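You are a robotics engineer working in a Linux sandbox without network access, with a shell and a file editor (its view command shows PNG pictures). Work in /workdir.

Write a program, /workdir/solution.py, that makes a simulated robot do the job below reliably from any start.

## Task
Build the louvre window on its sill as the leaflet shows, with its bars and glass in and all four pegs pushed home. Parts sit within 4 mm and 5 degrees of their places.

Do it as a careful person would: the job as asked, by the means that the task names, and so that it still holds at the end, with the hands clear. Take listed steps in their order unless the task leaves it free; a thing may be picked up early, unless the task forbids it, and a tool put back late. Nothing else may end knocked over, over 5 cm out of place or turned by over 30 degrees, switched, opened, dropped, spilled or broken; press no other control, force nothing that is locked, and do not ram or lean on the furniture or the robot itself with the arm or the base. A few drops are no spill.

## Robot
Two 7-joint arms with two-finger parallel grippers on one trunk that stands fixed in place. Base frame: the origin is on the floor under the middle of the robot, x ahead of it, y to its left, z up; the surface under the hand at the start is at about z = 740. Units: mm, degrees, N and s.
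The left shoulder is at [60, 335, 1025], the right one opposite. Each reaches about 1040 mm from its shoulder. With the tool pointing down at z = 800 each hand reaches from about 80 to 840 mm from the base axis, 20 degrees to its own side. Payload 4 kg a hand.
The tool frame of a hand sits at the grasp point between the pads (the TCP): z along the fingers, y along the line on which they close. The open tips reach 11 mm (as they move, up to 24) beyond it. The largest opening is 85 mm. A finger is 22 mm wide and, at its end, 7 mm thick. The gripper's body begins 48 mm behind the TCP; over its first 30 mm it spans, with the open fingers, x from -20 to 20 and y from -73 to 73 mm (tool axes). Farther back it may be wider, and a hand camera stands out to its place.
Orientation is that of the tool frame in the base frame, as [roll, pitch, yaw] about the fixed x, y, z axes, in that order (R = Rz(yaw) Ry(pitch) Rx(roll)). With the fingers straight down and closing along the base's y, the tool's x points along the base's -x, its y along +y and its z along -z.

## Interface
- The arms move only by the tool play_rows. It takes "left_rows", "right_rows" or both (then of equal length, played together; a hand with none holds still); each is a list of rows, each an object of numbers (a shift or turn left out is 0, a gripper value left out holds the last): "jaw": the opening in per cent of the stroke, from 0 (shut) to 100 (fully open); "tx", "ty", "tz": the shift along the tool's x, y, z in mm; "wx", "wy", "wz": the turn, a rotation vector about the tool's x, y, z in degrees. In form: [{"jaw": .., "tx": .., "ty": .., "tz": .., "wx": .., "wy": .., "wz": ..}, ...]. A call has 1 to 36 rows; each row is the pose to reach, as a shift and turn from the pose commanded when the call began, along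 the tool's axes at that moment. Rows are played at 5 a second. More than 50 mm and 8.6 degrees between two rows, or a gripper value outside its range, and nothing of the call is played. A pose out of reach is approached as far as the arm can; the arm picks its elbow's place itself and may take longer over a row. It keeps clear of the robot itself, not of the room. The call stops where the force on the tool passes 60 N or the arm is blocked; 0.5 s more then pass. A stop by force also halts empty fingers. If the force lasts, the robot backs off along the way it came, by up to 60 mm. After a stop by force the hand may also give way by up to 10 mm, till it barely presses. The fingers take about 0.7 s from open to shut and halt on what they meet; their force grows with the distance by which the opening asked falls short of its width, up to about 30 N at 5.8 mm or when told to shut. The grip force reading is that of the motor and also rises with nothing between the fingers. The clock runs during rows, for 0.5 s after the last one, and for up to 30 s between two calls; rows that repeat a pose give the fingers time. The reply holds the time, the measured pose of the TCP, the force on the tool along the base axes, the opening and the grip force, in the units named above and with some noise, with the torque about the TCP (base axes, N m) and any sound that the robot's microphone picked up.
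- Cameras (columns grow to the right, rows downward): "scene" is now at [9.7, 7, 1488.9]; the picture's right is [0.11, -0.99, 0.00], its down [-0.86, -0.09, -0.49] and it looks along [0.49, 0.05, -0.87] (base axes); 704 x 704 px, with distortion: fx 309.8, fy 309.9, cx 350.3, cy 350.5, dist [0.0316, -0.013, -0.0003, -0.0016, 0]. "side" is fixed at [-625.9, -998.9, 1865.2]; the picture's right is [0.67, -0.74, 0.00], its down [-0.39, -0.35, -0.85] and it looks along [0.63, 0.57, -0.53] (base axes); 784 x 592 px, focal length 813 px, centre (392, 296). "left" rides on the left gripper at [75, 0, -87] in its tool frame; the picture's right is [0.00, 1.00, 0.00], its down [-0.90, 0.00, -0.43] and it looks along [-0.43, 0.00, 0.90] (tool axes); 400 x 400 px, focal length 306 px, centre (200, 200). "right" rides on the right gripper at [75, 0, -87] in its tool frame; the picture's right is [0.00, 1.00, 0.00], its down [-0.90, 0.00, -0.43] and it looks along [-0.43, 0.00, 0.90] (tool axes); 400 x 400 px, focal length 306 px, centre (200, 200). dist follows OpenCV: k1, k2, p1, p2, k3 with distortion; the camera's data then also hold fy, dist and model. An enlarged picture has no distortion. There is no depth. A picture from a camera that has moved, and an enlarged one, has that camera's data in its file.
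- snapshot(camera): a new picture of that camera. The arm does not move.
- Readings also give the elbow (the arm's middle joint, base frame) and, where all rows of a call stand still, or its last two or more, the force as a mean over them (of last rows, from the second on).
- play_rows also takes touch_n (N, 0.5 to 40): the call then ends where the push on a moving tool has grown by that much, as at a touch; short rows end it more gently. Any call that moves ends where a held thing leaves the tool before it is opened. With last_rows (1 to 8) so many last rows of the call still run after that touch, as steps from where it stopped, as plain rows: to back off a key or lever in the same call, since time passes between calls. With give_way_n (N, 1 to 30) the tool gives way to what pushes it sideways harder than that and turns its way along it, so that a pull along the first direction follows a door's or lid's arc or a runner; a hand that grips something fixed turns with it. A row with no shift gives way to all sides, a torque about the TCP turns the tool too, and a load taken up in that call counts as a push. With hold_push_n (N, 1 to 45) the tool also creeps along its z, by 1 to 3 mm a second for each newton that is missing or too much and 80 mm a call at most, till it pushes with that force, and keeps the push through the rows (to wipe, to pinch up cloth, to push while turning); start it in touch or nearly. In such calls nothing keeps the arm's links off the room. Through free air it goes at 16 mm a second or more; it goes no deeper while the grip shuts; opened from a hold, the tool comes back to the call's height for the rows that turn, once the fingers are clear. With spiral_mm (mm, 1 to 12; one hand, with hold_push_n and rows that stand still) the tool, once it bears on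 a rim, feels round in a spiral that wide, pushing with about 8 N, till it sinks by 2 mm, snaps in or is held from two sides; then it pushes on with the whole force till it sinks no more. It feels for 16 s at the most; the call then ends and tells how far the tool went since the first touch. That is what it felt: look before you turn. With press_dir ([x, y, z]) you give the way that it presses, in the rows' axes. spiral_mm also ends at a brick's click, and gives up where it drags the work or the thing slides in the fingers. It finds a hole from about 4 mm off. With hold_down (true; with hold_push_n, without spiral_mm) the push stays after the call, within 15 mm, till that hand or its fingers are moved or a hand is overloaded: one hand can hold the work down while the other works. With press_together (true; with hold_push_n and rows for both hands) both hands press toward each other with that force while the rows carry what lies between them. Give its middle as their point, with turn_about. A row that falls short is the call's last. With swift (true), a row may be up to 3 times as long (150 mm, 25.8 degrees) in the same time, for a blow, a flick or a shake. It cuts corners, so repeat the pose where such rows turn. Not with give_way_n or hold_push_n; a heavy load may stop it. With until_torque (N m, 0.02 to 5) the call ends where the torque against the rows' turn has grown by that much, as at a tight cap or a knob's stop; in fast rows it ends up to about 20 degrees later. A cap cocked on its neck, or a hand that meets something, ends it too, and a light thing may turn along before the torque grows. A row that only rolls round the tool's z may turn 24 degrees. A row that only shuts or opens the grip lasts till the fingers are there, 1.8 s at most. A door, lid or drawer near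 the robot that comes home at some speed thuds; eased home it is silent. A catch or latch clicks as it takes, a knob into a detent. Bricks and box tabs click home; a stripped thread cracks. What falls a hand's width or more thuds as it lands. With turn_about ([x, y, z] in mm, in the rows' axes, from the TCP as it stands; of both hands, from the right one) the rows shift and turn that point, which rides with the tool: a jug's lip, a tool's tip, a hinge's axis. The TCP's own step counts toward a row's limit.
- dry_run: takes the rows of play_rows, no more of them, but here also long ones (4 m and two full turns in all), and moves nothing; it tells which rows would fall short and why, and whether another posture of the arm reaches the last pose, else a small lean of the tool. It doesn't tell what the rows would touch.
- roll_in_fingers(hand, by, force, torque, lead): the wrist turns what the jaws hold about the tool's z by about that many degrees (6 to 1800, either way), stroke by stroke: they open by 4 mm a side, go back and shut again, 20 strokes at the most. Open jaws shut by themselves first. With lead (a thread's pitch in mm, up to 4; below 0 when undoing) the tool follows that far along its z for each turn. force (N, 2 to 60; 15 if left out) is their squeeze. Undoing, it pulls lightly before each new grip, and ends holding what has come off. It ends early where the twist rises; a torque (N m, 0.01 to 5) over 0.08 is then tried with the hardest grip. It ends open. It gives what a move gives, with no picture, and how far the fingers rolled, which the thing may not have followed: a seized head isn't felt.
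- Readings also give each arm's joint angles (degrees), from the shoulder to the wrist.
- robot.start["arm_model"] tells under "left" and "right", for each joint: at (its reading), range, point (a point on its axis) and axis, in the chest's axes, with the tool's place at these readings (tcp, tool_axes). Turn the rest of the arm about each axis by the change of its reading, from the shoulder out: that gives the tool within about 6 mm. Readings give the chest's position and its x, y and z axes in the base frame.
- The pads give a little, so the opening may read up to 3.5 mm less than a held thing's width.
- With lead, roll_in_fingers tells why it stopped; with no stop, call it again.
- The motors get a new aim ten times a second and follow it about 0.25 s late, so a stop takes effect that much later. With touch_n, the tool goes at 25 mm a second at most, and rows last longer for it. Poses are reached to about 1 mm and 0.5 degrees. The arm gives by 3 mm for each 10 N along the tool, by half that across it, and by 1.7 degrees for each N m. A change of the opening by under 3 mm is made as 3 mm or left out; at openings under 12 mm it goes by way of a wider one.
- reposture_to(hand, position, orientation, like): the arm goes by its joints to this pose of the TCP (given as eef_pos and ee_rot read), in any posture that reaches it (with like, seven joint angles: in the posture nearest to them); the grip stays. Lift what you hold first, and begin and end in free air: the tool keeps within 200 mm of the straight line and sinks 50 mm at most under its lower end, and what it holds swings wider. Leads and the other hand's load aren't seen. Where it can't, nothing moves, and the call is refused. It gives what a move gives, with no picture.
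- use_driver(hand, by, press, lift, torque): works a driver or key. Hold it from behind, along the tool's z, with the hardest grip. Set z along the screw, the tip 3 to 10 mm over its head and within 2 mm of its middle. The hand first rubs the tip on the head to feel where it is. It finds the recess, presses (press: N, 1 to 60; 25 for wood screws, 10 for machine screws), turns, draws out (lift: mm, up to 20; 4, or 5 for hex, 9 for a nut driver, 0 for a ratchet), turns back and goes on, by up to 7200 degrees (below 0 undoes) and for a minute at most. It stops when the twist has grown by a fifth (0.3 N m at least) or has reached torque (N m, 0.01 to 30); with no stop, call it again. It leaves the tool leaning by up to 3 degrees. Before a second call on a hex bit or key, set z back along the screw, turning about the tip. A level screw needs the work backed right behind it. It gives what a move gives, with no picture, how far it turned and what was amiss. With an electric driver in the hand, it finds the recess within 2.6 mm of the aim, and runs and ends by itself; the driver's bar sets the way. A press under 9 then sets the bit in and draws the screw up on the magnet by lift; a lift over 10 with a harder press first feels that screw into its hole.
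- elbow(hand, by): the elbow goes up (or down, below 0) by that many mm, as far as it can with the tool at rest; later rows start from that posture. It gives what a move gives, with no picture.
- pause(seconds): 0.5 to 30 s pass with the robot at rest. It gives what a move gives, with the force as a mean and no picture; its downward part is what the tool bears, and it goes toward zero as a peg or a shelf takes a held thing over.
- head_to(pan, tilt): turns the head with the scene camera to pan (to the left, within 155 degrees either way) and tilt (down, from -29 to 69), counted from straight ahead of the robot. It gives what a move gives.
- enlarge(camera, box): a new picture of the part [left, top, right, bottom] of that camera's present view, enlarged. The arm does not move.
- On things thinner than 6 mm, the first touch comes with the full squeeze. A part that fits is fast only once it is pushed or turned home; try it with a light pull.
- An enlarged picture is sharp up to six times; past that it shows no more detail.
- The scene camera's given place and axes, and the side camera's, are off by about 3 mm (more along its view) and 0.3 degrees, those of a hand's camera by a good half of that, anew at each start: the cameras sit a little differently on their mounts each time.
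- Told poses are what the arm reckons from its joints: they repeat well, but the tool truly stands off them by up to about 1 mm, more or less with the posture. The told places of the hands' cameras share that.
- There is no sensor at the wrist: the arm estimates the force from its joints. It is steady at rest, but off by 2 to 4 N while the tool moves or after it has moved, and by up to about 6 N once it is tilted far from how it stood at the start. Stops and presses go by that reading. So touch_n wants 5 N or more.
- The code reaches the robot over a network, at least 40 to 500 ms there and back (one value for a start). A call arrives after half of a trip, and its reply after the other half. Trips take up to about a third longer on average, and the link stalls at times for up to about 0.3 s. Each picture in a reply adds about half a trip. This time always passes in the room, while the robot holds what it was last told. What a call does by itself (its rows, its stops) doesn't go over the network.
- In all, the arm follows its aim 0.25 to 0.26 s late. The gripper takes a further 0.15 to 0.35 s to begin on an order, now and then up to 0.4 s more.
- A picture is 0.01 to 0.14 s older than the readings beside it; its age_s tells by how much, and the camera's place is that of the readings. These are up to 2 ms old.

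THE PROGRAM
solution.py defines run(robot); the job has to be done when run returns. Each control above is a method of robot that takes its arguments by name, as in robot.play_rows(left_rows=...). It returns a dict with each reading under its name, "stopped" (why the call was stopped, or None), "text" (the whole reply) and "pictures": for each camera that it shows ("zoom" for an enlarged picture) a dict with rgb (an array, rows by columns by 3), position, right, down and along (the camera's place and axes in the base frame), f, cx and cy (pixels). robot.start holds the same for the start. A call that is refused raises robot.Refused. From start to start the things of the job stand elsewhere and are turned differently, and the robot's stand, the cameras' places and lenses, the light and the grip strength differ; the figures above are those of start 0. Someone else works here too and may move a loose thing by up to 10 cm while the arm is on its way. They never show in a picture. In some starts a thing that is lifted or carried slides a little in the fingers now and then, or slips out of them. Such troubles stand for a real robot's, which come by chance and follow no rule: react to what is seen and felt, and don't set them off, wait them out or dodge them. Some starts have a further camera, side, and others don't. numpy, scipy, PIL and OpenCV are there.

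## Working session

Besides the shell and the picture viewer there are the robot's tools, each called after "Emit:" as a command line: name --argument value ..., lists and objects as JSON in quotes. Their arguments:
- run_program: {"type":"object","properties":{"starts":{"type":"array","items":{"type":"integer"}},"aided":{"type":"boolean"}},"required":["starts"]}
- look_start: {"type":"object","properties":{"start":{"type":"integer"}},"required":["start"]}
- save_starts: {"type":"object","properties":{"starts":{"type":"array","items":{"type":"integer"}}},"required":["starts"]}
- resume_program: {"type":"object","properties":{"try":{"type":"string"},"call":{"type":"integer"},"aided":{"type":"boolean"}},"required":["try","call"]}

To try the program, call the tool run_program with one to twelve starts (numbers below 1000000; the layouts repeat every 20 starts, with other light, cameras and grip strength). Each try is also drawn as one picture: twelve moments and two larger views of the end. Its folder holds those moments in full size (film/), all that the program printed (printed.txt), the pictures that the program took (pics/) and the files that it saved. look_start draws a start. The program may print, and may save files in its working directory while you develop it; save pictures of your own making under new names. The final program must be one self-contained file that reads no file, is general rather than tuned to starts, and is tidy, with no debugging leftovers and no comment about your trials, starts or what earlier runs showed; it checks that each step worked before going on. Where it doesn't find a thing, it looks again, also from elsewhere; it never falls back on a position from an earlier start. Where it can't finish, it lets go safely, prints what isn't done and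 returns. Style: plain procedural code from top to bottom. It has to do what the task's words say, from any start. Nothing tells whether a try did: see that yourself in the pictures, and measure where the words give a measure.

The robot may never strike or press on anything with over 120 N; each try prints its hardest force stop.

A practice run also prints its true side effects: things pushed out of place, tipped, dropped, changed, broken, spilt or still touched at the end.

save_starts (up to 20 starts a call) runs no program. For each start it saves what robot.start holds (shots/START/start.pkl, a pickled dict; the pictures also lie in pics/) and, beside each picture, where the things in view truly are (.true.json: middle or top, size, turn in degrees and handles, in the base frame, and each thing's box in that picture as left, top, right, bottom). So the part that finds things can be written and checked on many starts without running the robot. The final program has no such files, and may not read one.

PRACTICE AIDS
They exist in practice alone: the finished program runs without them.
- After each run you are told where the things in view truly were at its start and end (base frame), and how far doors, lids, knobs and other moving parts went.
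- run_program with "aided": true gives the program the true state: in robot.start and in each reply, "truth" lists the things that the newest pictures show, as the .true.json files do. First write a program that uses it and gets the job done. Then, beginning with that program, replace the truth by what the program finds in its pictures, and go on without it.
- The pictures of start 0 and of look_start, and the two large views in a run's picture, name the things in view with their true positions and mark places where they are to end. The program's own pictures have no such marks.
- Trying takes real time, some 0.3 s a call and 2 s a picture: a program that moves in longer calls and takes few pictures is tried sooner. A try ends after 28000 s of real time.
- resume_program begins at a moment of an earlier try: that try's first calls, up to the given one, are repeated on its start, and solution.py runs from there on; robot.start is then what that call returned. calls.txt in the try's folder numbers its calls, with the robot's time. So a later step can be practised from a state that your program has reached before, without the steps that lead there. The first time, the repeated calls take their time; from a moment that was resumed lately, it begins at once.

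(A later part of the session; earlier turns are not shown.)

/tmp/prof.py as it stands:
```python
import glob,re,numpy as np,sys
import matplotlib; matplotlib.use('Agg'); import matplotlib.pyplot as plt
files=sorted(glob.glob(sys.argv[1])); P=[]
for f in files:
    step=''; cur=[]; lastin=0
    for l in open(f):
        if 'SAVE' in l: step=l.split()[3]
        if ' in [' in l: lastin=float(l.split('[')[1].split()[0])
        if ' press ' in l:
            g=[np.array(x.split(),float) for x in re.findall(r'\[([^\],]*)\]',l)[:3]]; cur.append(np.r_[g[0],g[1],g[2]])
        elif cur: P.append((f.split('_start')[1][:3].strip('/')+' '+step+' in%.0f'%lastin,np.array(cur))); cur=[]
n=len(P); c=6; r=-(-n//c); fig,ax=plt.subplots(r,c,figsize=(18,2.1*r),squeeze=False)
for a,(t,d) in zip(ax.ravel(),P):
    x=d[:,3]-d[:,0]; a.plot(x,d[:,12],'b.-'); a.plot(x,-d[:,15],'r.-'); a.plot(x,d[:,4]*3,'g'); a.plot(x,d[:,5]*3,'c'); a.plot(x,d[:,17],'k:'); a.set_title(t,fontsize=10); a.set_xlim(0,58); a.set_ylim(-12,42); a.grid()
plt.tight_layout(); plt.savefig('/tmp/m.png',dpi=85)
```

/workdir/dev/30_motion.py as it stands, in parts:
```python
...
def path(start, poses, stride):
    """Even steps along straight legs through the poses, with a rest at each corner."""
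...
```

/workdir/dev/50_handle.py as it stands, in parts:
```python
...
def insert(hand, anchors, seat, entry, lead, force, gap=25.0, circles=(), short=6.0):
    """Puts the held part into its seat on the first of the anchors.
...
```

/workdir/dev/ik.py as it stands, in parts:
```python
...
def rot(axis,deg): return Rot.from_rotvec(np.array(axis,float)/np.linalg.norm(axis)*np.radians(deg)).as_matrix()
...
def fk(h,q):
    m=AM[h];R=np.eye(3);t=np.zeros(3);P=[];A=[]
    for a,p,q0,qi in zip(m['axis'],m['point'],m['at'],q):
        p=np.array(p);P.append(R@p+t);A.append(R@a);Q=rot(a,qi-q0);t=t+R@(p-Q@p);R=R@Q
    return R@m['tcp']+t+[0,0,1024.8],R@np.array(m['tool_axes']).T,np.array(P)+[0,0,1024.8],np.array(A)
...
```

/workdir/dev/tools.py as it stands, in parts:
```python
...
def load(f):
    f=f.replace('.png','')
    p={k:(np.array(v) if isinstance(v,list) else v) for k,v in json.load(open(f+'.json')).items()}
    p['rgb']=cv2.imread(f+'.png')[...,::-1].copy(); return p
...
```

```bash
cd /workdir && awk '/SAVE right_head_peg/,0' runs/026_start46/log.txt | grep -v "> play_rows ('l'.*('r'" | cut -c1-200 | head -90; sed -n 575,590p runs/026_start46/calls.txt | cut -c1-200
```

```text
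564 ==== SAVE right_head_peg call 564
566 spot peg block [566] [544.3 -350.9 777.0][-0.00 0.00 -5.62] [-0.4 -0.3 -0.0 0.0 0.0 0.3] 0.75
568 grip peg [-1.3 0.1 0.0 -0.1 0.1 0.2] [-3.3, 37.1, -12.5, 120.3, 47.8, 13.9, 122.6]
569 aside [0.0 0.0 0.0] roll 0
573 backed [12.0 -1.4 -2.1] [-0.4 -0.8 1.3] [15.9, 49.1, -43.5, 47.7, 18.5, 77.7, 43.1] [364.9, 250.9, 1302.8]
576 sight [575, 576] [-1.4 -0.4 -0.3 0.1 0.4 0.2] held [1.00 0.00] anchors [1.00 0.99] True ['[0.2 -0.5 0.3]', '[-0.2 -0.4 -0.0]']
578 lined [-0.36 -0.33 0.10] [-0.05 0.11 0.08] [1.8, 18.1, -47.1, 98.6, 26.5, 60.9, 124.1]
578 in [-35.37 -0.39 0.19 -0.05 0.11 0.08] [0.5 -1.1 -0.4]
579    > play_rows ('r', '[450.9 -92.9 1016.8]', '[-1.0 -1.3 -1.2]', 14.4) stopped in row 11 (right hand): TOUCH
580 in [-20.62 -0.30 -0.22 -0.25 0.41 0.23] [-1.1 -1.4 -0.5]
584 press [0.0 0.0 0.0 0.0 0.0 0.0] [0.0 0.0 0.0 0.0 0.0 0.0] [0.0 0.0 0.0 0.0 0.0 0.0] [-179.7, -19.2, -88.4] [180.0, 19.8, -178.6]
585 press [0.0 0.0 0.0 2.0 -0.7 -0.2] [0.0 0.0 0.0 0.2 0.8 0.2] [0.1 -0.1 0.0 -1.5 -0.2 0.4] [-179.7, -19.2, -88.4] [180.0, 19.8, -178.6]
586 press [0.0 0.0 0.0 6.2 0.1 0.1] [0.0 -0.0 -0.0 0.2 0.4 0.1] [0.2 -0.3 0.1 -0.6 0.0 -0.3] [-179.7, -19.2, -88.4] [180.0, 19.8, -178.6]
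587 press [-0.1 0.0 0.1 9.2 0.2 0.1] [0.1 -0.1 -0.1 1.4 0.5 -0.0] [0.1 -0.2 0.0 -4.1 -1.0 0.1] [-179.7, -19.2, -88.4] [-180.0, 19.7, -178.5]
588 press [1.8 0.7 0.7 11.4 0.6 -0.3] [-1.6 -0.8 -0.7 3.4 0.1 0.4] [2.2 -0.2 0.3 -7.7 -0.5 -0.6] [-179.5, -19.3, -88.3] [-179.9, 19.4, -178.5]
589 press [2.0 1.1 1.0 12.3 0.7 -1.9] [-4.6 -1.6 -1.3 5.0 -0.1 2.0] [6.6 -0.8 1.1 -11.1 0.1 -0.9] [-179.4, -19.4, -88.2] [-179.9, 19.1, -178.4]
590 press [2.1 1.4 1.2 13.0 0.7 -1.8] [-7.7 -2.7 -1.9 7.1 -0.1 2.7] [11.5 -1.3 2.4 -16.2 0.8 -0.6] [-179.1, -19.4, -88.0] [-179.8, 18.7, -178.2]
591 press [0.3 1.4 1.3 15.3 1.3 -1.5] [-9.1 -3.7 -2.2 7.6 -0.6 3.3] [14.6 -1.0 2.4 -16.0 0.6 0.0] [-179.0, -19.4, -88.0] [-179.9, 18.6, -178.2]
592 press [1.7 1.5 1.6 17.2 1.1 -1.0] [-11.0 -4.7 -2.8 9.9 -0.6 3.5] [17.1 -0.8 3.4 -19.6 -0.1 -0.1] [-178.8, -19.4, -87.9] [-179.8, 18.4, -178.1]
593 press [2.1 1.7 2.0 17.8 1.2 -0.9] [-13.9 -5.9 -3.5 12.0 -0.8 3.9] [20.6 -0.4 2.8 -23.9 0.8 -1.0] [-178.6, -19.4, -87.8] [-179.7, 18.1, -178.0]
594 press [1.1 1.6 2.7 18.1 1.3 -2.1] [-16.1 -6.9 -4.8 14.1 -1.0 5.4] [24.9 0.1 3.9 -27.5 0.4 -1.4] [-178.3, -19.4, -87.7] [-179.7, 17.8, -177.9]
595 press [-0.9 0.7 2.2 22.6 2.2 0.1] [-15.8 -6.9 -5.1 13.1 -2.0 4.1] [25.2 -0.3 4.9 -26.9 0.7 -0.7] [-178.4, -19.4, -87.8] [-179.8, 17.9, -178.0]
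596 press [0.6 0.5 2.1 26.5 1.0 -0.6] [-16.0 -7.2 -5.3 13.5 -1.2 4.7] [23.7 0.6 5.3 -26.7 0.2 -0.3] [-178.3, -19.4, -87.8] [-179.7, 17.8, -178.0]
597 press [1.0 0.7 2.2 29.6 1.4 -0.4] [-17.3 -7.7 -5.7 14.6 -1.5 4.7] [25.4 0.7 5.6 -29.1 -0.8 0.4] [-178.3, -19.5, -87.7] [-179.7, 17.7, -177.9]
598 press [1.5 1.2 2.8 30.9 1.7 -0.4] [-19.3 -8.5 -6.6 17.5 -1.9 5.0] [28.0 1.2 4.9 -33.7 -2.3 0.2] [-178.1, -19.5, -87.6] [-179.6, 17.4, -177.8]
599 press [1.3 1.7 2.9 31.1 2.2 -0.2] [-21.4 -9.6 -7.3 20.3 -2.9 5.1] [31.6 0.6 5.7 -37.5 -2.7 0.1] [-177.9, -19.5, -87.5] [-179.9, 16.9, -178.0]
600 press [0.7 1.7 2.8 30.7 2.6 -0.1] [-22.8 -10.6 -7.8 23.3 -4.2 5.1] [32.7 1.3 6.9 -38.5 -2.7 0.5] [-177.9, -19.5, -87.5] [179.9, 16.4, -178.4]
601 press [-0.5 1.0 2.6 30.3 3.5 -0.3] [-22.7 -10.7 -8.0 26.1 -6.1 5.5] [33.2 2.7 6.8 -39.6 -3.3 2.0] [-177.9, -19.4, -87.5] [179.5, 16.0, -178.7]
602 eased [-0.1 1.5 2.1 28.5 3.2 -0.6] [2.8 -1.9 -0.6 -3.6 0.7 1.1]
607 spot sill [607] [567.7 48.9 780.0][-0.00 -0.00 1.51] [-0.0 0.1 -0.0 -0.0 -0.0 -0.0] 0.88
607 inspect peg 607 [-15.2 0.4 -0.2 0.0 -0.0 -0.0] [0.54 0.52 0.63 0.48 0.44 0.35 0.47 0.45]
609 backed [11.8 -1.1 -3.0] [-0.5 0.3 0.7] [16.3, 48.9, -42.2, 47.7, 17.6, 77.7, 43.3] [363.1, 249.1, 1305.0]
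612 press [0.0 0.0 0.0 0.0 0.0 0.0] [0.0 0.0 0.0 0.0 0.0 0.0] [0.0 0.0 0.0 0.0 0.0 0.0] [-179.9, -19.0, -88.2] [179.7, 20.1, -178.0]
613 press [0.4 0.2 0.2 1.2 0.0 0.1] [-0.4 -0.2 -0.2 1.0 0.1 -0.1] [1.1 -0.1 0.1 -3.8 -0.7 0.5] [-179.9, -19.0, -88.2] [179.8, 19.9, -178.0]
614 press [1.3 1.0 0.4 2.1 0.1 0.3] [-1.9 -1.1 -0.5 3.1 -0.0 -0.3] [3.5 -0.6 0.4 -7.1 -1.4 1.9] [-179.8, -19.0, -88.1] [179.9, 19.8, -178.0]
615 press [1.4 1.1 0.5 2.5 0.1 0.4] [-4.0 -1.9 -0.7 4.9 -0.2 -0.2] [6.7 -0.9 1.2 -10.0 -0.9 1.9] [-179.6, -19.0, -88.0] [179.9, 19.6, -177.9]
616 press [1.6 1.3 1.0 3.3 0.4 0.1] [-6.3 -2.8 -1.3 6.6 -0.5 0.2] [10.4 -1.0 1.4 -13.6 -2.1 1.8] [-179.7, -19.2, -88.0] [179.9, 19.3, -177.8]
617 press [2.1 1.9 1.8 4.0 0.6 -0.3] [-9.2 -4.3 -2.4 8.7 -1.0 0.8] [14.5 -1.3 1.7 -18.7 -2.1 2.3] [-179.4, -19.2, -87.9] [180.0, 19.1, -178.0]
618 press [1.8 2.0 1.8 3.9 0.7 -0.3] [-12.1 -5.7 -3.0 11.2 -1.5 1.3] [19.2 -1.8 1.6 -24.0 -2.1 1.6] [-179.1, -19.2, -87.8] [-179.9, 18.7, -177.9]
619 press [1.8 1.9 1.9 4.2 0.6 -0.2] [-14.9 -7.0 -3.8 13.3 -1.9 1.6] [23.2 -0.3 2.4 -29.6 -2.3 2.8] [-178.9, -19.2, -87.7] [-179.9, 18.4, -177.7]
620 press [1.6 2.0 2.0 4.3 0.6 -0.1] [-17.4 -8.2 -4.5 15.7 -2.3 2.0] [27.4 -0.9 3.6 -32.9 -2.5 1.9] [-178.8, -19.3, -87.6] [-179.8, 18.1, -177.6]
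621 press [1.6 2.1 2.4 4.5 0.4 0.0] [-19.9 -9.6 -5.4 18.0 -2.5 2.3] [31.3 -0.9 3.6 -37.3 -2.0 2.1] [-178.6, -19.3, -87.5] [-179.8, 17.9, -177.5]
622 press [1.5 2.2 2.6 5.0 0.4 0.1] [-22.2 -11.1 -6.2 19.9 -2.7 2.5] [33.6 0.0 4.8 -40.1 -3.4 3.7] [-178.4, -19.3, -87.4] [-179.7, 17.6, -177.6]
623 press [0.6 2.0 2.5 4.5 0.6 -0.1] [-23.6 -12.2 -6.7 23.2 -3.2 3.2] [35.9 1.0 5.4 -40.4 -6.4 3.5] [-178.2, -19.3, -87.4] [179.9, 16.9, -178.1]
624 eased [1.1 2.8 2.0 3.0 0.9 0.0] [1.1 -1.5 -1.4 -2.1 -1.3 0.0]
629 spot sill [629] [567.7 48.9 780.0][-0.00 -0.00 1.52] [0.0 -0.0 -0.0 0.0 -0.0 0.0] 0.88
629 inspect peg 629 [-14.5 0.0 -0.1 -0.0 -0.0 -0.0] [0.44 0.50 0.62 0.43 0.45 0.41 0.43 0.38]
631 backed [11.8 -0.7 -3.4] [-0.8 0.2 1.4] [16.2, 48.9, -42.1, 47.6, 17.2, 77.8, 43.8] [363.8, 249.0, 1303.9]
634 press [0.0 0.0 0.0 0.0 0.0 0.0] [0.0 0.0 0.0 0.0 0.0 0.0] [0.0 0.0 0.0 0.0 0.0 0.0] [179.9, -19.1, -88.5] [-179.9, 19.7, -178.3]
635 press [0.4 0.2 0.2 0.9 -0.1 0.1] [-0.4 -0.2 -0.2 1.3 0.2 -0.1] [1.1 0.2 0.1 -2.8 -0.7 1.1] [-180.0, -19.1, -88.5] [-179.8, 19.5, -178.3]
636 press [1.1 0.8 0.7 1.9 0.2 0.4] [-1.7 -0.9 -0.8 3.0 -0.1 -0.3] [3.4 -0.5 -0.1 -5.8 -1.4 1.6] [-179.9, -19.1, -88.3] [-179.8, 19.4, -178.2]
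637 press [1.6 0.9 0.8 2.5 0.4 0.6] [-3.9 -1.5 -1.3 4.9 -0.5 -0.4] [6.0 -0.1 1.2 -9.6 -1.5 2.1] [-179.7, -19.2, -88.2] [-179.7, 19.2, -178.1]
638 press [1.7 1.4 1.2 2.9 0.8 0.6] [-6.4 -2.5 -1.9 6.8 -1.2 -0.4] [10.2 -0.6 1.4 -13.6 -1.5 3.2] [-179.5, -19.2, -88.1] [-179.8, 18.9, -178.0]
639 press [2.0 1.9 2.0 3.5 0.9 0.0] [-9.3 -3.9 -3.1 8.7 -1.7 0.4] [14.3 -0.4 2.2 -18.4 -1.2 4.6] [-179.3, -19.2, -87.9] [-179.7, 18.7, -178.0]
640 press [1.6 1.9 2.1 3.3 1.0 0.0] [-11.9 -5.1 -3.8 11.4 -2.2 1.1] [18.8 -1.3 1.4 -22.2 -1.9 3.6] [-179.1, -19.2, -87.8] [-179.7, 18.3, -177.9]
641 press [2.2 1.9 2.2 4.0 0.8 0.2] [-15.0 -6.3 -4.8 13.1 -2.6 1.4] [22.3 -1.1 1.9 -27.4 -1.7 4.7] [-178.9, -19.3, -87.7] [-179.6, 18.1, -177.7]
642 press [1.7 1.9 2.5 3.9 0.6 0.3] [-17.8 -7.6 -5.9 15.5 -2.8 1.9] [27.2 -0.6 3.1 -31.7 -1.2 3.5] [-178.6, -19.3, -87.6] [-179.6, 17.7, -177.6]
643 press [1.6 2.0 2.5 4.4 0.3 0.4] [-20.3 -8.9 -6.7 17.6 -2.7 2.2] [31.1 -0.3 5.2 -35.7 -2.0 4.4] [-178.4, -19.3, -87.5] [-179.5, 17.5, -177.5]
644 press [1.3 2.2 2.6 4.7 0.5 0.6] [-22.5 -10.3 -7.3 20.1 -3.1 2.5] [33.5 1.0 5.1 -37.5 -3.4 3.8] [-178.3, -19.3, -87.5] [-179.6, 17.1, -177.7]
645 press [0.4 2.1 2.8 4.5 0.7 0.4] [-23.6 -11.4 -8.0 23.1 -3.7 3.0] [35.0 2.0 6.2 -39.5 -4.8 5.1] [-178.2, -19.3, -87.5] [-179.9, 16.6, -178.2]
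646 eased [1.0 2.2 2.3 3.1 1.1 0.4] [2.9 -1.0 -2.0 -4.2 -0.6 0.9]
651 spot sill [651] [567.7 48.9 780.0][-0.00 -0.00 1.51] [-0.0 0.0 -0.0 -0.0 -0.0 -0.0] 0.88
651 inspect peg 651 [1.5 0.1 0.1 -0.0 0.0 -0.0] [0.72 0.64 0.52 0.54 0.37 0.43 0.53 0.34]
575 1005.3 s enlarge
576 1005.5 s enlarge
577 1007.0 s play_rows
578 1008.0 s play_rows
579 1010.9 s play_rows
580 1012.0 s pause
581 1013.4 s play_rows
582 1014.8 s play_rows
583 1015.7 s play_rows
584 1017.1 s play_rows
585 1018.1 s play_rows
586 1019.1 s play_rows
587 1020.1 s play_rows
588 1021.1 s play_rows
589 1022.1 s play_rows
590 1023.1 s play_rows
```

```bash
cd /workdir && awk '/SAVE left_sill_peg/,0' runs/026_start41/log.txt | grep -v "> play_rows ('l'.*('r'" | cut -c1-200 | head -60; awk '/SAVE left_head_peg/,0' runs/026_start43/log.txt | grep -v "> play_rows ('l'.*('r'" | cut -c1-200 | head -50
```

```text
162 ==== SAVE left_sill_peg call 162
163 spot head rail [163] [443.6 62.2 772.0][-0.00 -0.00 10.73] [0.0 -0.1 -0.0 0.0 -0.0 0.0] 1.00
164 spot head rail [164] [443.6 62.3 772.0][-0.00 -0.00 10.73] [0.0 0.0 -0.0 0.0 0.0 0.0] 1.00
166 spot head rail [166] [443.8 63.0 772.0][-0.00 -0.00 10.70] [0.3 0.7 -0.0 -0.0 0.0 -0.0] 0.97
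168 grip head rail [-0.7 -0.1 -0.3 0.2 -0.2 -0.3] [17.4, 42.0, -16.4, 110.5, 5.4, 21.1, 45.1]
171    > play_rows ('l', '[401.9 64.2 766.2]', '[-0.3 2.1 -2.5]', 58.0) stopped in row 9 (left hand): TOUCH
176 spot head rail [176] [402.4 62.9 771.8][0.10 0.00 -2.19] [-0.4 -0.6 -0.0 -0.0 -0.0 0.2] 0.99
177 spot head rail [177] [402.6 63.0 771.8][0.10 0.00 -2.18] [0.1 0.1 -0.0 0.0 0.0 0.0] 1.00
179 spot peg block [179] [410.3 -368.6 777.0][-0.00 0.00 -26.56] [-0.5 0.7 -0.0 -0.0 0.0 0.0] 0.94
181 grip peg [-0.6 0.0 -0.6 0.0 -0.1 0.0] [-1.4, 37.7, -29.5, 132.0, 73.5, 36.3, 63.2]
182 aside [0.0 0.0 0.0] roll -10
183 STRAIN right [0.0 47.9 0.0]
184 STRAIN left [0.0 20.7 0.0]
186 backed [12.1 -0.4 -2.3] [-0.4 0.9 1.0] [10.5, 58.7, -4.1, 59.5, 4.1, 62.0, 77.8] [413.9, 270.0, 1244.0]
189 sight [188, 189] [-0.0 0.4 -1.0 0.0 0.1 0.3] held [1.00 0.00] anchors [1.00 1.00] True ['[-0.2 -0.6 -0.5]', '[-0.1 0.0 -0.0]']
192 lined [0.49 -0.32 -0.44] [-0.26 -0.27 -0.12] [40.4, 67.7, -45.8, 60.1, 61.3, 67.8, 89.7]
192 in [-34.50 -0.19 -0.68 -0.26 -0.27 -0.12] [-1.1 -0.7 -1.1]
193 in [4.22 -0.01 -0.88 -0.26 -0.27 -0.12] [-1.9 -0.3 0.2]
197 press [0.0 0.0 0.0 0.0 0.0 0.0] [0.0 0.0 0.0 0.0 0.0 0.0] [0.0 0.0 0.0 0.0 0.0 0.0] [180.0, 0.2, -92.3] [179.8, 19.8, 177.9]
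198 press [0.0 0.0 0.0 2.6 -0.9 -0.4] [0.0 0.0 0.0 -0.4 0.8 0.4] [0.0 0.2 0.0 1.0 -1.2 -2.3] [180.0, 0.2, -92.3] [179.8, 19.8, 177.9]
199 press [0.0 0.0 0.0 6.5 -0.7 -0.6] [0.0 0.0 -0.0 -0.1 0.7 0.5] [-0.2 0.2 0.1 -0.2 -0.5 -0.1] [180.0, 0.2, -92.3] [179.8, 19.8, 177.9]
200 press [0.0 0.0 0.0 10.4 -0.2 -0.1] [0.0 0.1 0.0 0.2 0.2 0.2] [-0.1 0.1 0.0 -1.6 -2.1 -1.1] [180.0, 0.2, -92.3] [179.8, 19.8, 177.9]
201 press [0.0 0.0 0.0 15.2 -0.8 -0.6] [0.0 0.1 0.0 -0.4 0.2 0.6] [-0.1 0.2 0.0 -1.6 -0.7 -0.5] [180.0, 0.2, -92.3] [179.8, 19.8, 177.9]
202 press [0.0 0.0 0.0 18.8 -0.8 0.0] [0.0 0.1 0.0 0.2 0.1 0.2] [-0.2 0.2 0.1 -1.4 -0.4 -0.7] [180.0, 0.2, -92.3] [179.8, 19.8, 177.9]
203 press [0.0 0.0 0.0 20.8 -0.4 -0.1] [0.0 0.1 0.0 2.4 -0.4 0.2] [0.0 0.3 -0.1 -4.1 -0.8 -2.8] [180.0, 0.2, -92.3] [179.8, 19.7, 178.0]
204 press [0.0 0.0 0.0 20.6 0.1 -0.6] [0.0 0.2 0.0 6.8 -1.4 0.4] [0.5 0.1 -0.5 -9.0 -1.8 0.5] [180.0, 0.2, -92.3] [179.8, 19.4, 178.1]
205 press [0.4 0.0 0.1 21.1 0.3 -0.8] [-0.4 0.2 -0.2 8.4 -2.4 0.9] [1.2 0.0 -0.4 -10.0 0.9 -0.7] [180.0, 0.2, -92.3] [179.8, 19.1, 178.3]
206 press [1.2 0.0 0.3 22.4 0.4 -1.0] [-1.8 0.2 -0.5 9.4 -3.0 1.4] [3.5 -0.1 -1.4 -12.2 1.4 -0.2] [-179.8, 0.2, -92.3] [179.8, 19.0, 178.3]
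207 press [1.2 0.0 0.3 22.6 0.4 -0.9] [-3.6 0.3 -0.8 11.9 -3.6 1.8] [7.2 -0.7 -1.9 -15.3 2.0 -1.0] [-179.5, 0.1, -92.3] [179.8, 18.7, 178.5]
208 press [1.2 0.0 0.4 22.7 0.4 -0.9] [-5.4 0.2 -1.4 14.2 -4.1 2.1] [11.7 -1.0 -3.2 -18.6 0.2 0.2] [-179.2, 0.1, -92.3] [179.9, 18.5, 178.5]
209 press [1.2 0.0 0.4 22.8 0.4 -0.8] [-7.2 0.2 -2.0 16.3 -4.8 2.5] [13.3 -1.0 -2.6 -21.2 -0.2 0.8] [-179.1, 0.1, -92.3] [179.9, 18.3, 178.7]
210 press [1.2 0.0 0.5 22.9 0.4 -0.8] [-9.0 0.2 -2.7 18.5 -5.6 3.0] [16.1 -0.9 -2.2 -23.1 0.4 -0.1] [-178.8, 0.1, -92.3] [179.9, 18.1, 178.8]
211 press [1.1 0.0 0.5 23.0 0.4 -0.7] [-10.7 0.2 -3.3 20.7 -6.4 3.3] [19.4 -1.0 -3.4 -25.5 0.3 0.6] [-178.6, 0.1, -92.3] [-180.0, 17.9, 178.9]
212 press [1.1 0.0 0.6 23.1 0.4 -0.7] [-12.3 0.1 -4.2 23.0 -7.2 3.7] [23.3 -2.2 -3.7 -27.9 0.3 1.1] [-178.3, 0.1, -92.3] [179.9, 17.8, 179.0]
213 press [1.1 0.0 0.6 23.3 0.4 -0.6] [-14.0 -0.0 -5.0 25.0 -8.0 4.2] [25.0 -2.3 -3.1 -29.2 1.0 0.3] [-178.2, 0.1, -92.3] [179.9, 17.5, 179.0]
214 press [1.1 0.1 0.7 23.6 0.5 -0.7] [-15.7 -0.3 -5.9 27.1 -8.8 4.6] [27.9 -2.0 -2.4 -29.8 1.3 1.4] [-177.8, 0.1, -91.9] [179.8, 17.2, 178.9]
215 eased [1.3 0.1 0.3 22.2 0.4 -1.8] [1.9 0.4 -0.6 -4.1 0.8 -1.4]
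217 STRAIN left [22.2 0.0 0.0]
220 spot sill [220] [603.1 59.4 780.0][-0.00 0.00 -2.29] [0.5 0.1 0.0 -0.0 0.0 -0.2] 0.98
220 inspect peg 220 [-3.9 0.6 -0.2 -0.0 -0.0 -0.0] [1.00 0.98 0.76 0.45 0.34 0.31 0.25 0.38]
220 STRAIN left [0.0 22.6 0.0]
222 backed [12.2 0.8 -2.7] [5.7 0.5 -0.7] [10.7, 58.7, -3.3, 59.4, 3.4, 61.8, 77.9] [413.9, 269.2, 1244.2]
223 SHORT right [-93.7 -44.9 -262.4 0.4 -26.2 2.0] [47.4, 39.6, -40.0, 65.9, 71.0, 82.7, 85.4]
223 TROUBLE the right arm did not get where it was sent
223 time_s: 412.5
left_eef_pos: [682.8, 196.0, 786.3]
left_ee_rot: [-179.9, 0.1, -92.0]
left_force: [6.1, 0.6, -0.8]
left_wrist_torque: [-0.15, 0.53, -0.09]
left_width: 0.0
left_grip_force: 34.0
left_joint angles: [10.7, 58.7, -3.3, 59.4, 3.4, 61.9, 77.9]
left_elbow: [413.9, 269.2, 1244.2]
right_eef_pos: [495.8, 157.9, 1098.4]
right_ee_rot: [178.9, 46.2, 175.0]
right_force: [-3.6, 2.9, -2.6]
right_wrist_torque: [-0.44, -0.58, -0.24]
right_width: 24.0
right_grip_force: 0.1
right_joint angles: [47.4, 39.6, -40.0, 65.9, 71.0, 82.7, 85.4]
397 ==== SAVE left_head_peg call 397
399 spot peg block [399] [491.4 -341.1 777.0][-0.00 -0.00 19.97] [-0.2 -0.2 -0.0 0.0 0.0 -0.1] 0.97
401 grip peg [0.3 -0.1 -0.3 0.3 0.2 -0.1] [-47.3, 51.8, -60.6, 129.9, 88.0, 37.6, 123.1]
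402 aside [0.0 0.0 0.0] roll 0
406 backed [11.6 -0.1 -3.1] [-0.2 -2.1 -0.8] [-3.8, 41.2, -44.1, 60.2, 27.5, 87.9, 52.8] [331.9, 355.1, 1345.0]
409 sight [408, 409] [-0.5 -0.5 -0.8 0.1 0.3 0.1] held [0.97 0.00] anchors [1.00 0.98] True ['[-0.0 -0.4 -0.3]', '[0.1 -0.1 0.1]']
412 lined [-1.13 1.12 0.03] [0.04 0.35 -0.28] [38.4, 48.8, -52.1, 53.0, 49.8, 87.7, 106.1]
412 in [-36.06 1.44 0.34 0.04 0.35 -0.28] [-0.8 3.1 -0.2]
413    > play_rows ('r', '[461.0 171.4 1017.6]', '[-1.5 0.2 -1.8]', 14.5) stopped in row 10 (right hand): TOUCH
414 in [-22.24 1.23 0.71 0.04 0.35 -0.28] [-1.4 0.3 -1.9]
419 press [0.0 0.0 0.0 0.0 0.0 0.0] [0.0 0.0 0.0 0.0 0.0 0.0] [0.0 0.0 0.0 0.0 0.0 0.0] [-179.9, 0.1, -86.2] [-180.0, 20.4, -176.0]
420 press [0.1 0.0 0.0 2.5 0.2 0.5] [-0.1 0.0 0.0 -0.3 -0.1 -0.5] [0.0 0.0 0.0 -0.8 -0.4 1.4] [-179.9, 0.1, -86.2] [180.0, 20.4, -176.1]
421 press [0.0 0.1 0.0 6.5 -0.3 0.3] [-0.1 -0.1 -0.0 -0.1 0.6 -0.3] [-0.1 0.0 0.0 -1.0 0.3 1.4] [-179.9, 0.1, -86.2] [-180.0, 20.4, -176.0]
422 press [0.1 0.0 0.0 8.4 1.0 0.1] [-0.3 -0.1 -0.0 2.2 0.0 -0.0] [0.3 0.0 -0.1 -3.9 -0.2 1.6] [-179.9, 0.1, -86.2] [-180.0, 20.3, -175.9]
423 press [1.5 -0.1 0.4 9.8 2.3 0.2] [-1.8 0.0 -0.4 4.8 -1.2 0.1] [3.5 0.4 0.4 -8.6 -1.7 1.6] [-179.7, 0.1, -86.1] [180.0, 20.0, -175.9]
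424 press [0.5 0.2 0.2 9.3 2.2 0.3] [-3.0 -0.3 -0.4 7.7 -2.0 0.1] [7.7 0.0 -0.6 -11.5 0.7 1.2] [-179.6, 0.1, -86.1] [180.0, 19.6, -175.6]
425 press [0.8 0.6 0.3 10.0 2.5 -0.8] [-4.1 -0.9 -0.7 9.7 -2.7 1.3] [11.1 -0.8 0.2 -13.6 0.1 2.1] [-179.4, 0.1, -86.1] [-180.0, 19.3, -175.4]
426 press [0.1 0.6 0.7 11.3 1.8 -0.9] [-4.6 -1.5 -1.2 11.0 -2.6 2.1] [12.7 0.5 0.4 -15.7 0.4 2.2] [-179.4, 0.1, -86.0] [-179.9, 19.2, -175.3]
427 press [0.4 0.7 1.2 14.5 2.2 0.7] [-5.1 -1.9 -2.0 12.0 -3.0 1.3] [13.3 0.3 0.8 -16.9 -1.3 1.1] [-179.3, 0.1, -86.0] [180.0, 19.2, -175.3]
428 press [1.6 0.9 1.8 15.9 2.6 0.3] [-7.0 -2.6 -3.1 14.8 -3.8 1.6] [17.2 2.1 2.1 -21.4 -2.5 0.3] [-179.1, 0.1, -85.9] [-180.0, 18.8, -175.1]
429 press [1.1 0.9 2.0 15.7 2.4 -1.0] [-8.9 -3.0 -3.9 17.5 -4.3 2.8] [21.3 1.9 4.1 -25.2 -2.6 -0.3] [-178.8, 0.1, -85.9] [-179.9, 18.5, -174.9]
430 press [0.2 0.7 1.9 15.5 2.4 -1.8] [-9.7 -3.3 -4.1 20.2 -5.0 4.1] [21.3 2.2 4.2 -25.8 -2.0 -1.6] [-178.7, 0.0, -85.9] [180.0, 18.1, -174.9]
431 press [-0.3 0.7 1.8 15.5 2.5 -2.1] [-9.6 -3.5 -4.4 23.2 -5.7 5.1] [22.0 2.4 4.5 -25.5 -2.2 -1.4] [-178.7, 0.0, -85.8] [179.9, 17.5, -174.9]
432 press [0.1 0.4 1.8 15.9 2.9 -1.9] [-9.6 -3.4 -4.6 25.5 -6.7 5.7] [21.4 2.6 4.6 -26.1 -1.5 -1.4] [-178.7, 0.0, -85.9] [179.7, 17.1, -175.0]
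433 eased [0.3 0.7 1.5 14.4 3.0 -2.0] [2.4 0.8 -1.3 -2.6 -0.9 1.9]
438 spot sill [438] [593.5 39.7 780.0][-0.00 -0.00 3.77] [0.0 -0.0 0.0 -0.0 -0.0 0.0] 0.89
438 inspect peg 438 [-38.0 1.5 0.1 0.0 -0.0 0.0] [0.65 0.63 0.71 0.51 0.67 1.00 1.00 0.69]
440 backed [12.5 0.4 -2.8] [0.7 -0.8 -2.8] [-3.7, 41.0, -43.5, 60.3, 27.0, 87.6, 53.3] [332.1, 355.2, 1345.0]
445 press [0.0 0.0 0.0 0.0 0.0 0.0] [0.0 0.0 0.0 0.0 0.0 0.0] [0.0 0.0 0.0 0.0 0.0 0.0] [-179.7, 0.0, -86.3] [-179.9, 20.1, -176.4]
446 press [0.0 0.0 0.0 2.5 0.2 0.3] [0.0 0.0 0.0 -0.3 -0.1 -0.3] [0.0 0.0 0.0 -1.5 -2.7 -0.2] [-179.7, 0.0, -86.3] [-179.9, 20.1, -176.4]
447 press [0.0 0.1 0.0 6.3 0.5 0.1] [0.0 -0.1 0.0 0.1 -0.5 -0.3] [-0.1 0.0 0.1 -2.5 -1.7 -1.6] [-179.7, 0.0, -86.3] [-179.9, 20.2, -176.4]
448 press [0.0 0.1 0.0 10.1 0.2 -0.2] [-0.0 -0.1 0.0 0.5 -0.2 -0.2] [0.2 0.0 -0.1 -2.3 -2.7 -1.1] [-179.7, 0.0, -86.3] [-179.9, 20.1, -176.4]
449 press [1.4 0.0 0.2 11.6 0.9 0.0] [-1.4 -0.1 -0.2 3.2 -0.8 -0.5] [1.3 0.5 0.9 -7.1 -2.7 0.5] [179.9, 0.0, -86.2] [-179.8, 19.8, -176.2]
450 press [0.9 0.3 0.4 11.5 1.4 -0.8] [-3.0 -0.4 -0.4 5.7 -1.5 0.4] [5.3 0.5 0.0 -10.5 -2.1 0.4] [-179.9, 0.0, -86.2] [-179.8, 19.5, -176.0]
451 press [0.5 0.6 0.7 11.5 2.0 -1.0] [-4.0 -0.9 -0.9 8.3 -2.5 1.1] [8.2 -0.4 0.7 -13.7 -3.1 0.0] [-179.8, 0.0, -86.2] [-179.8, 19.3, -175.9]
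452 press [0.8 0.5 1.1 12.0 2.0 -1.2] [-5.1 -1.3 -1.5 10.5 -3.2 1.8] [11.5 0.1 0.3 -17.8 -4.1 -0.5] [-179.6, 0.0, -86.1] [-179.8, 19.0, -175.8]
453 press [0.8 0.5 1.2 12.1 2.0 -1.3] [-6.3 -1.7 -2.1 12.9 -4.1 2.5] [13.1 0.0 1.5 -19.7 -4.0 -0.4] [-179.5, 0.0, -86.1] [-179.8, 18.8, -175.7]
454 press [0.7 0.9 1.1 12.1 2.1 -1.4] [-7.4 -2.5 -2.4 15.2 -5.1 3.2] [17.1 -0.1 2.0 -23.6 -4.2 -1.0] [-179.3, -0.1, -86.1] [-179.8, 18.5, -175.4]
455 press [0.9 0.6 1.4 12.5 1.7 -0.8] [-8.7 -2.9 -3.0 17.2 -5.6 3.2] [19.3 0.6 2.4 -25.0 -4.2 -1.7] [-179.2, 0.0, -86.0] [-179.7, 18.3, -175.3]
456 press [0.7 0.6 1.5 14.2 1.1 -0.6] [-9.9 -3.4 -3.4 17.9 -5.6 3.1] [20.6 0.8 3.2 -28.2 -3.4 -1.6] [-179.0, -0.1, -86.0] [-179.7, 18.2, -175.2]
457 press [0.4 0.8 1.6 14.3 1.2 -2.0] [-10.7 -4.0 -3.8 21.9 -5.8 4.6] [21.1 2.1 3.3 -27.7 -5.6 -0.7] [-178.9, -0.1, -85.9] [-179.9, 17.6, -175.2]
458 press [-0.2 0.7 1.8 14.3 1.5 -2.0] [-10.7 -4.2 -4.3 24.5 -6.6 5.5] [22.2 2.3 3.4 -26.9 -4.6 -2.4] [-178.8, -0.1, -86.0] [179.9, 17.1, -175.2]
459 press [-0.1 0.6 1.7 14.9 1.9 -1.7] [-10.6 -4.3 -4.6 26.8 -7.5 5.9] [21.2 2.5 4.8 -25.7 -4.3 -1.8] [-178.9, -0.1, -86.0] [179.8, 16.7, -175.2]
460 eased [0.6 0.6 1.5 14.0 2.1 -1.7] [-0.8 1.5 0.8 0.0 -1.9 -0.2]
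465 spot sill [465] [593.5 39.7 780.0][-0.00 -0.00 3.76] [0.0 -0.0 0.0 0.0 -0.0 -0.0] 0.88
465 inspect peg 465 [-36.2 1.8 0.3 0.0 -0.0 0.0] [0.63 0.63 0.47 0.35 0.51 1.00 0.88 0.59]
467 backed [12.2 -0.4 -2.6] [0.5 0.1 -2.6] [-3.3, 41.0, -43.1, 59.9, 26.9, 87.9, 53.2] [332.0, 353.1, 1345.1]
471 press [0.0 0.0 0.0 0.0 0.0 0.0] [0.0 0.0 0.0 0.0 0.0 0.0] [0.0 0.0 0.0 0.0 0.0 0.0] [-179.9, 0.2, -86.2] [179.9, 20.0, -176.3]
472 press [0.0 0.0 0.0 2.5 0.3 -0.1] [0.0 0.0 0.0 -0.3 -0.2 0.1] [0.0 0.0 0.1 -0.8 -0.4 -2.0] [-179.9, 0.2, -86.2] [179.9, 20.0, -176.3]
473 press [0.0 0.0 0.1 6.6 1.0 0.1] [-0.0 -0.0 -0.1 -0.2 -0.7 -0.3] [0.0 -0.1 0.0 -3.6 -1.5 -0.1] [-179.9, 0.2, -86.2] [179.9, 20.0, -176.3]
```

```bash
cd /workdir && cat prof.py; python prof.py 'runs/026*/log.txt'; python - <<'E'
import pickle
s=pickle.load(open('/workdir/shots/0/start.pkl','rb'))
print(s['arm_model']['right'])
E
```

```text
import glob,re,numpy as np,sys,cv2
files=sorted(glob.glob(sys.argv[1])); P=[]
for f in files:
    step=''; cur=[]; lastin=0
    for l in open(f):
        if 'SAVE' in l: step=l.split()[3]
        if ' in [' in l: lastin=float(l.split('[')[1].split()[0])
        if ' press ' in l:
            g=[np.array(x.split(),float) for x in re.findall(r'\[([^\],]*)\]',l)[:3]]; cur.append(np.r_[g[0],g[1],g[2]])
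        elif cur and '>' not in l: P.append((f.split('_start')[1][:3].strip('/')+' '+step+' in%.0f'%lastin,np.array(cur))); cur=[]
W,H=250,170; c=6; r=-(-len(P)//c); im=np.full((r*H,c*W,3),255,np.uint8)
for i,(t,d) in enumerate(P):
    o=np.array([i%c*W+5,i//c*H+H-45]); px=lambda x,y:(o+np.c_[np.array(x)*4,-np.array(y)*2.7]).astype(np.int32)
    for y in range(-10,41,10): cv2.polylines(im,[px([0,58],[y,y])],0,(150,150,150) if y==0 else (215,215,215))
    for x in range(0,58,10): cv2.polylines(im,[px([x,x],[-10,40])],0,(215,215,215))
    x=d[:,3]-d[:,0]
    for y,col in((d[:,12],(255,0,0)),(-d[:,15],(0,0,255)),(d[:,4]*3,(0,160,0)),(d[:,5]*3,(200,200,0)),(d[:,17],(0,0,0))): cv2.polylines(im,[px(x,y)],0,col,1,cv2.LINE_AA)
    cv2.putText(im,t,(int(o[0]),int(o[1])-112),0,.45,(0,0,0))
cv2.imwrite('/tmp/m.png',im)
{'at': [-45.32, 23.78, -90.51, 83.73, 23.95, 95.98, 137.36], 'range': [[-175.0, 175.0], [-126.0, 126.0], [-175.0, 175.0], [2.0, 145.0], [-175.0, 175.0], [-117.0, 117.0], [-175.0, 175.0]], 'point': [[60.0, -330.0, -128.4], [56.2, -333.8, 0.0], [111.3, -398.6, 192.5], [166.8, -454.8, 387.6], [315.2, -310.3, 411.7], [392.7, -238.9, 422.7], [392.5, -238.9, 255.3]], 'axis': [[0.0, 0.0, 1.0], [0.711, 0.7032, 0.0], [-0.2835, 0.2867, -0.9151], [-0.6497, 0.6444, 0.4032], [-0.732, -0.6734, -0.1035], [-0.6769, 0.736, -0.0007], [0.0001, 0.0011, 1.0]], 'slides': [False, False, False, False, False, False, False], 'tcp': [392.5, -239.1, 113.2], 'tool_axes': [[-1.0, 0.0007, 0.0001], [0.0007, 1.0, -0.001], [-0.0001, -0.0011, -1.0]]}
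```

View /tmp/m.png

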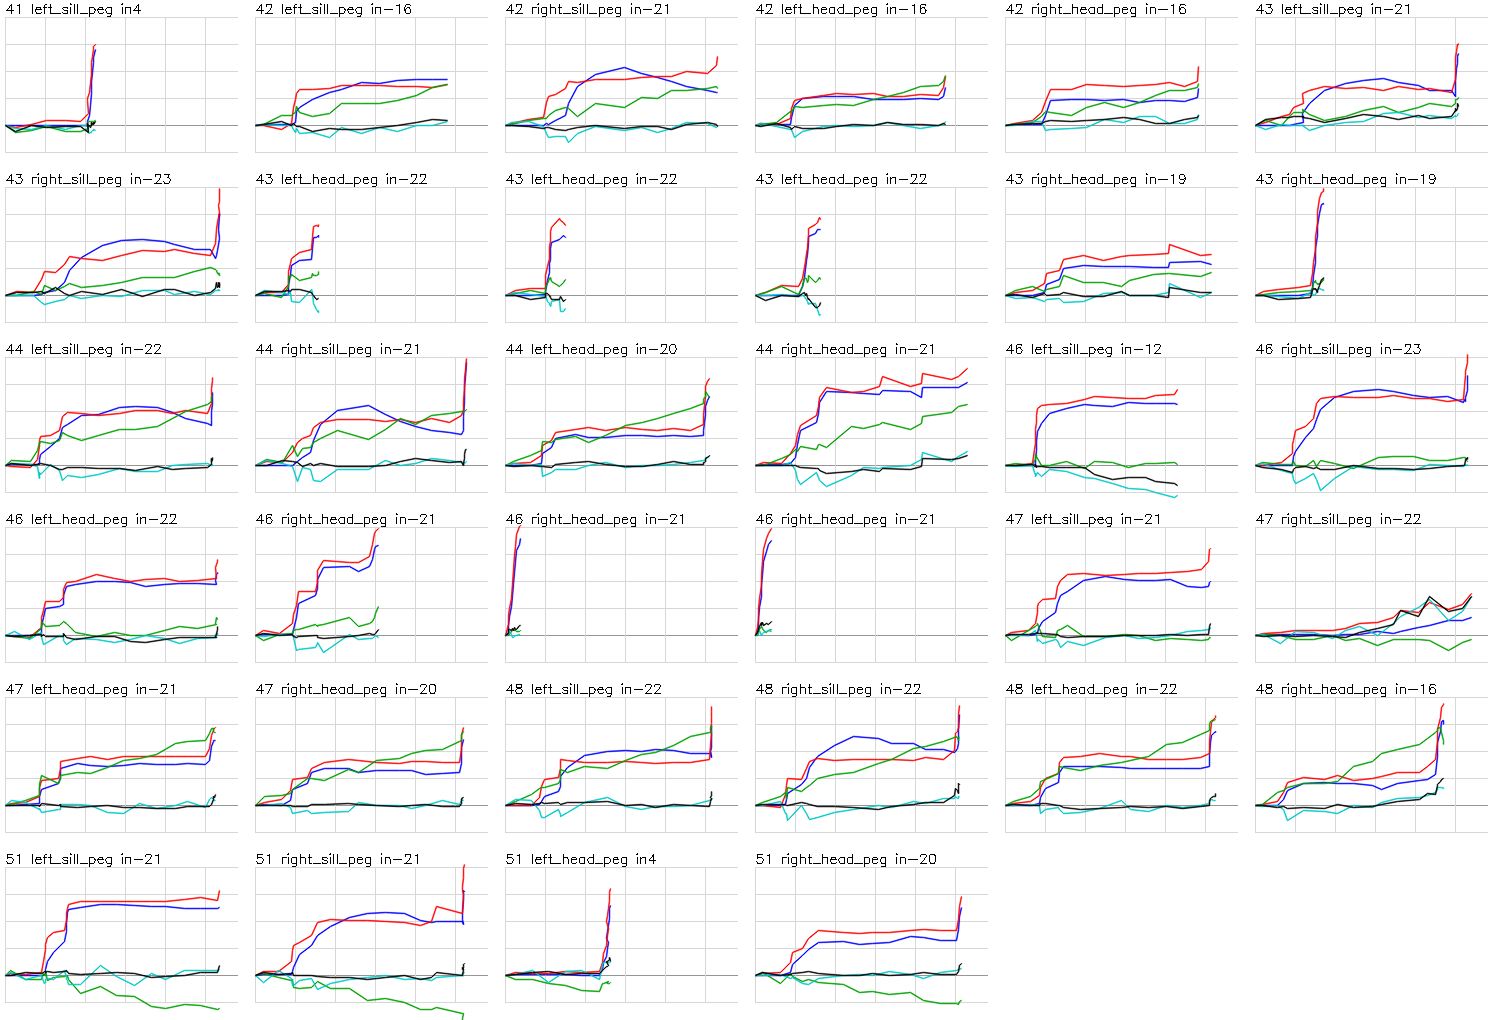

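```bash
cd /workdir && cat > /tmp/tq.py <<'E'
import sys; sys.path.insert(0,'dev')
from ik import *
def tq(h,q,F,spin=0):
    t,R,P,A=fk(h,q); tip=t+R[:,2]*24
    tau=np.array([np.cross(tip-p,F)@a for p,a in zip(P,A)])/1000
    g=np.array([np.cross(t-R[:,2]*160-p,[0,0,-20])@a for p,a in zip(P,A)])/1000
    print(h,np.round(tau,1),'grav(2kg)',np.round(g[4:],1))
def fix(h,q,lean):
    t,R,P,A=fk(h,q); R2=rot([0,1,0],-(lean-14))@R
    def res(x):
        t2,Q,P2,_=fk(h,x); return np.r_[t2-t,Rot.from_matrix(Q.T@R2).as_rotvec()*300,(x-q)*.05]
    return least_squares(res,q).x
for name,q,F in(('43',[38.4,48.8,-52.1,53.0,49.8,87.7,106.1],25.5),('41',[40.4,67.7,-45.8,60.1,61.3,67.8,89.7],29.8),('46',[1.8,18.1,-47.1,98.6,26.5,60.9,124.1],40),('021',[37,61.8,-49,81,67.4,61.5,81.1],32),('47',[39.0,65.3,-46.3,67.6,62.3,65.3,85.9],32)):
    print(name,end=' '); tq('right',fix('right',np.array(q),19),[-F,0,0])
tq('left',[10.7,51.2,-7,77.4,7,51.8,65.4],[36,0,0])
tq('left',[15.9,49.1,-43.5,47.7,18.5,77.7,43.1],[35,0,0])
tq('left',[10.5,58.7,-4.1,59.5,4.1,62.0,77.8],[28,0,0])
E
python /tmp/tq.py; grep -h "lined\|backed\|SAVE.*peg" runs/026_start4[2348]/log.txt | grep -A2 "SAVE" | cut -c1-170 | head -70
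```

```text
43 right [12.8  0.6 -9.3  5.8 -7.9  1.2 -0. ] grav(2kg) [-0.9  0.2 -0. ]
41 right [ 15.9   6.  -11.5   9.9  -8.5  -0.7  -0. ] grav(2kg) [-0.9 -0.1 -0. ]
46 right [ 9.5  1.2 -9.6 13.2 -9.2  5.9 -0. ] grav(2kg) [-0.7  0.5 -0. ]
021 right [ 15.9   6.6 -12.8  10.1  -8.1  -3.6  -0. ] grav(2kg) [-0.9 -0.3 -0. ]
47 right [ 16.6   6.5 -12.6  10.6  -8.9  -1.6  -0. ] grav(2kg) [-0.9 -0.2 -0. ]
left [ -5.2  -9.3   4.9 -18.5   3.1 -11.3   0. ] grav(2kg) [ 0. -0. -0.]
left [-14.7  -0.7  10.1 -12.3   8.1  -8.2   0. ] grav(2kg) [ 0.7  0.7 -0. ]
left [ -3.8  -7.2   3.3 -13.2   2.1  -9.    0. ] grav(2kg) [ 0. -0.  0.]
161 ==== SAVE left_sill_peg call 161
185 backed [12.6 -0.3 -3.2] [1.3 0.7 -0.7] [13.0, 51.0, -2.6, 77.4, 2.4, 51.7, 68.8] [378.9, 261.8, 1290.0]
191 lined [-0.39 -0.64 -0.19] [0.32 0.11 -0.27] [36.4, 61.9, -49.4, 80.6, 66.3, 61.5, 81.6]
220 ==== SAVE right_sill_peg call 220
231 backed [11.7 -1.1 -1.6] [0.6 -0.8 1.1] [27.7, 62.0, -2.3, 55.5, -17.6, 53.0, 65.9] [390.8, 161.8, 1223.0]
235 lined [-0.47 -0.16 0.26] [-0.08 -0.31 -0.02] [4.1, 46.1, -46.3, 121.3, 80.5, 39.3, 75.8]
--
377 ==== SAVE left_head_peg call 377
386 backed [12.0 0.2 -2.7] [1.0 -1.0 0.8] [-5.2, 34.0, -41.0, 71.2, 21.9, 82.1, 50.3] [291.0, 358.4, 1376.0]
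390 lined [-0.28 -0.33 -0.18] [-0.10 -0.07 -0.28] [37.1, 46.3, -57.0, 61.6, 51.4, 86.4, 100.4]
417 ==== SAVE right_head_peg call 417
426 backed [11.4 -0.9 -3.0] [-0.4 -0.2 -0.3] [19.5, 46.3, -33.9, 49.4, 11.4, 75.1, 40.9] [347.1, 235.1, 1318.0]
430 lined [-0.28 0.28 0.38] [-0.18 -0.10 -0.15] [-16.7, 26.6, -74.5, 100.5, 39.8, 66.8, 117.6]
--
161 ==== SAVE left_sill_peg call 161
172 backed [12.1 -0.4 -2.8] [-0.7 -0.3 -2.9] [23.7, 57.0, 21.3, 65.9, -20.5, 60.6, 85.8] [387.0, 193.0, 1252.0]
178 lined [-0.53 -0.20 -0.07] [0.08 0.04 -0.08] [35.9, 64.3, -48.6, 73.0, 65.1, 64.0, 86.5]
213 ==== SAVE right_sill_peg call 213
224 backed [12.1 -1.7 -1.8] [1.4 0.9 -0.9] [27.9, 65.6, 9.5, 50.9, -40.0, 57.0, 83.1] [402.0, 155.0, 1198.1]
230 lined [-0.31 -0.16 0.76] [0.18 0.10 0.05] [5.7, 46.2, -42.7, 117.3, 78.3, 38.6, 77.9]
--
397 ==== SAVE left_head_peg call 397
406 backed [11.6 -0.1 -3.1] [-0.2 -2.1 -0.8] [-3.8, 41.2, -44.1, 60.2, 27.5, 87.9, 52.8] [331.9, 355.1, 1345.0]
412 lined [-1.13 1.12 0.03] [0.04 0.35 -0.28] [38.4, 48.8, -52.1, 53.0, 49.8, 87.7, 106.1]
--
491 ==== SAVE right_head_peg call 491
500 backed [12.4 -1.1 -2.4] [-0.8 0.8 -2.9] [12.7, 49.5, -40.7, 49.5, 10.4, 69.7, 47.3] [371.0, 266.9, 1301.1]
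506 lined [0.80 0.51 0.01] [0.38 -0.01 -0.28] [-12.9, 29.2, -69.1, 95.4, 40.2, 67.8, 118.7]
--
161 ==== SAVE left_sill_peg call 161
186 backed [13.2 -0.3 -2.5] [-0.5 -1.9 1.2] [0.1, 54.0, -24.3, 76.2, 24.1, 54.7, 52.8] [398.9, 335.1, 1273.9]
192 lined [-0.58 -0.11 0.36] [0.23 0.20 -0.28] [41.4, 58.0, -37.2, 78.9, 55.4, 54.0, 90.6]
228 ==== SAVE right_sill_peg call 228
239 backed [13.2 -1.0 -2.9] [3.5 0.0 1.1] [18.7, 64.6, -21.3, 53.4, 4.4, 52.4, 53.8] [421.2, 213.9, 1207.0]
244 lined [0.42 0.42 0.02] [-0.18 0.06 0.08] [17.4, 39.8, -24.4, 117.2, 61.5, 24.9, 95.9]
--
465 ==== SAVE left_head_peg call 465
474 backed [11.9 0.0 -3.5] [2.3 1.6 2.0] [-6.0, 34.5, -39.6, 70.1, 21.3, 82.4, 50.4] [293.1, 361.1, 1374.1]
480 lined [0.47 -0.30 -0.36] [-0.29 0.18 -0.19] [43.8, 42.0, -37.4, 59.5, 37.6, 80.0, 111.0]
513 ==== SAVE right_head_peg call 513
522 backed [12.8 -0.8 -2.7] [1.8 -0.8 0.5] [18.0, 46.9, -33.4, 48.0, 11.5, 75.4, 41.3] [352.2, 242.0, 1315.0]
526 lined [-0.23 0.28 -0.36] [0.21 -0.10 0.40] [2.7, 16.7, -40.2, 98.7, 21.5, 57.2, 138.6]
--
157 ==== SAVE left_sill_peg call 157
181 backed [12.6 -0.1 -2.3] [2.4 -1.3 -0.1] [12.4, 51.4, 0.6, 75.9, -1.0, 52.7, 69.0] [382.0, 263.9, 1287.1]
187 lined [-0.08 -0.30 0.31] [-0.03 0.08 -0.03] [44.4, 55.6, -29.3, 79.8, 49.0, 49.4, 96.2]
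222 ==== SAVE right_sill_peg call 222
233 backed [12.9 -0.3 -3.2] [4.8 -1.3 -1.2] [26.2, 63.8, 0.2, 51.4, -19.0, 55.1, 64.3] [400.8, 168.0, 1210.8]
237 lined [-0.24 -0.38 0.21] [0.37 0.05 0.27] [24.3, 38.0, -11.9, 117.4, 49.4, 16.8, 109.9]
--
413 ==== SAVE left_head_peg call 413
422 backed [12.0 -0.7 -3.6] [0.0 -0.3 0.5] [-8.4, 36.0, -44.7, 69.8, 24.5, 83.0, 46.7] [300.0, 373.0, 1368.1]
426 lined [-0.04 -0.16 -0.19] [0.09 0.42 0.02] [43.6, 41.2, -35.3, 60.3, 35.3, 78.6, 113.9]
461 ==== SAVE right_head_peg call 461
470 backed [11.9 -0.6 -3.0] [3.4 -1.8 -1.8] [16.9, 49.0, -38.0, 45.4, 16.2, 77.1, 38.1] [363.0, 245.0, 1304.1]
476 lined [-0.16 0.45 -0.28] [-0.24 -0.17 0.16] [7.1, 17.2, -33.6, 96.9, 19.6, 57.4, 142.8]
```

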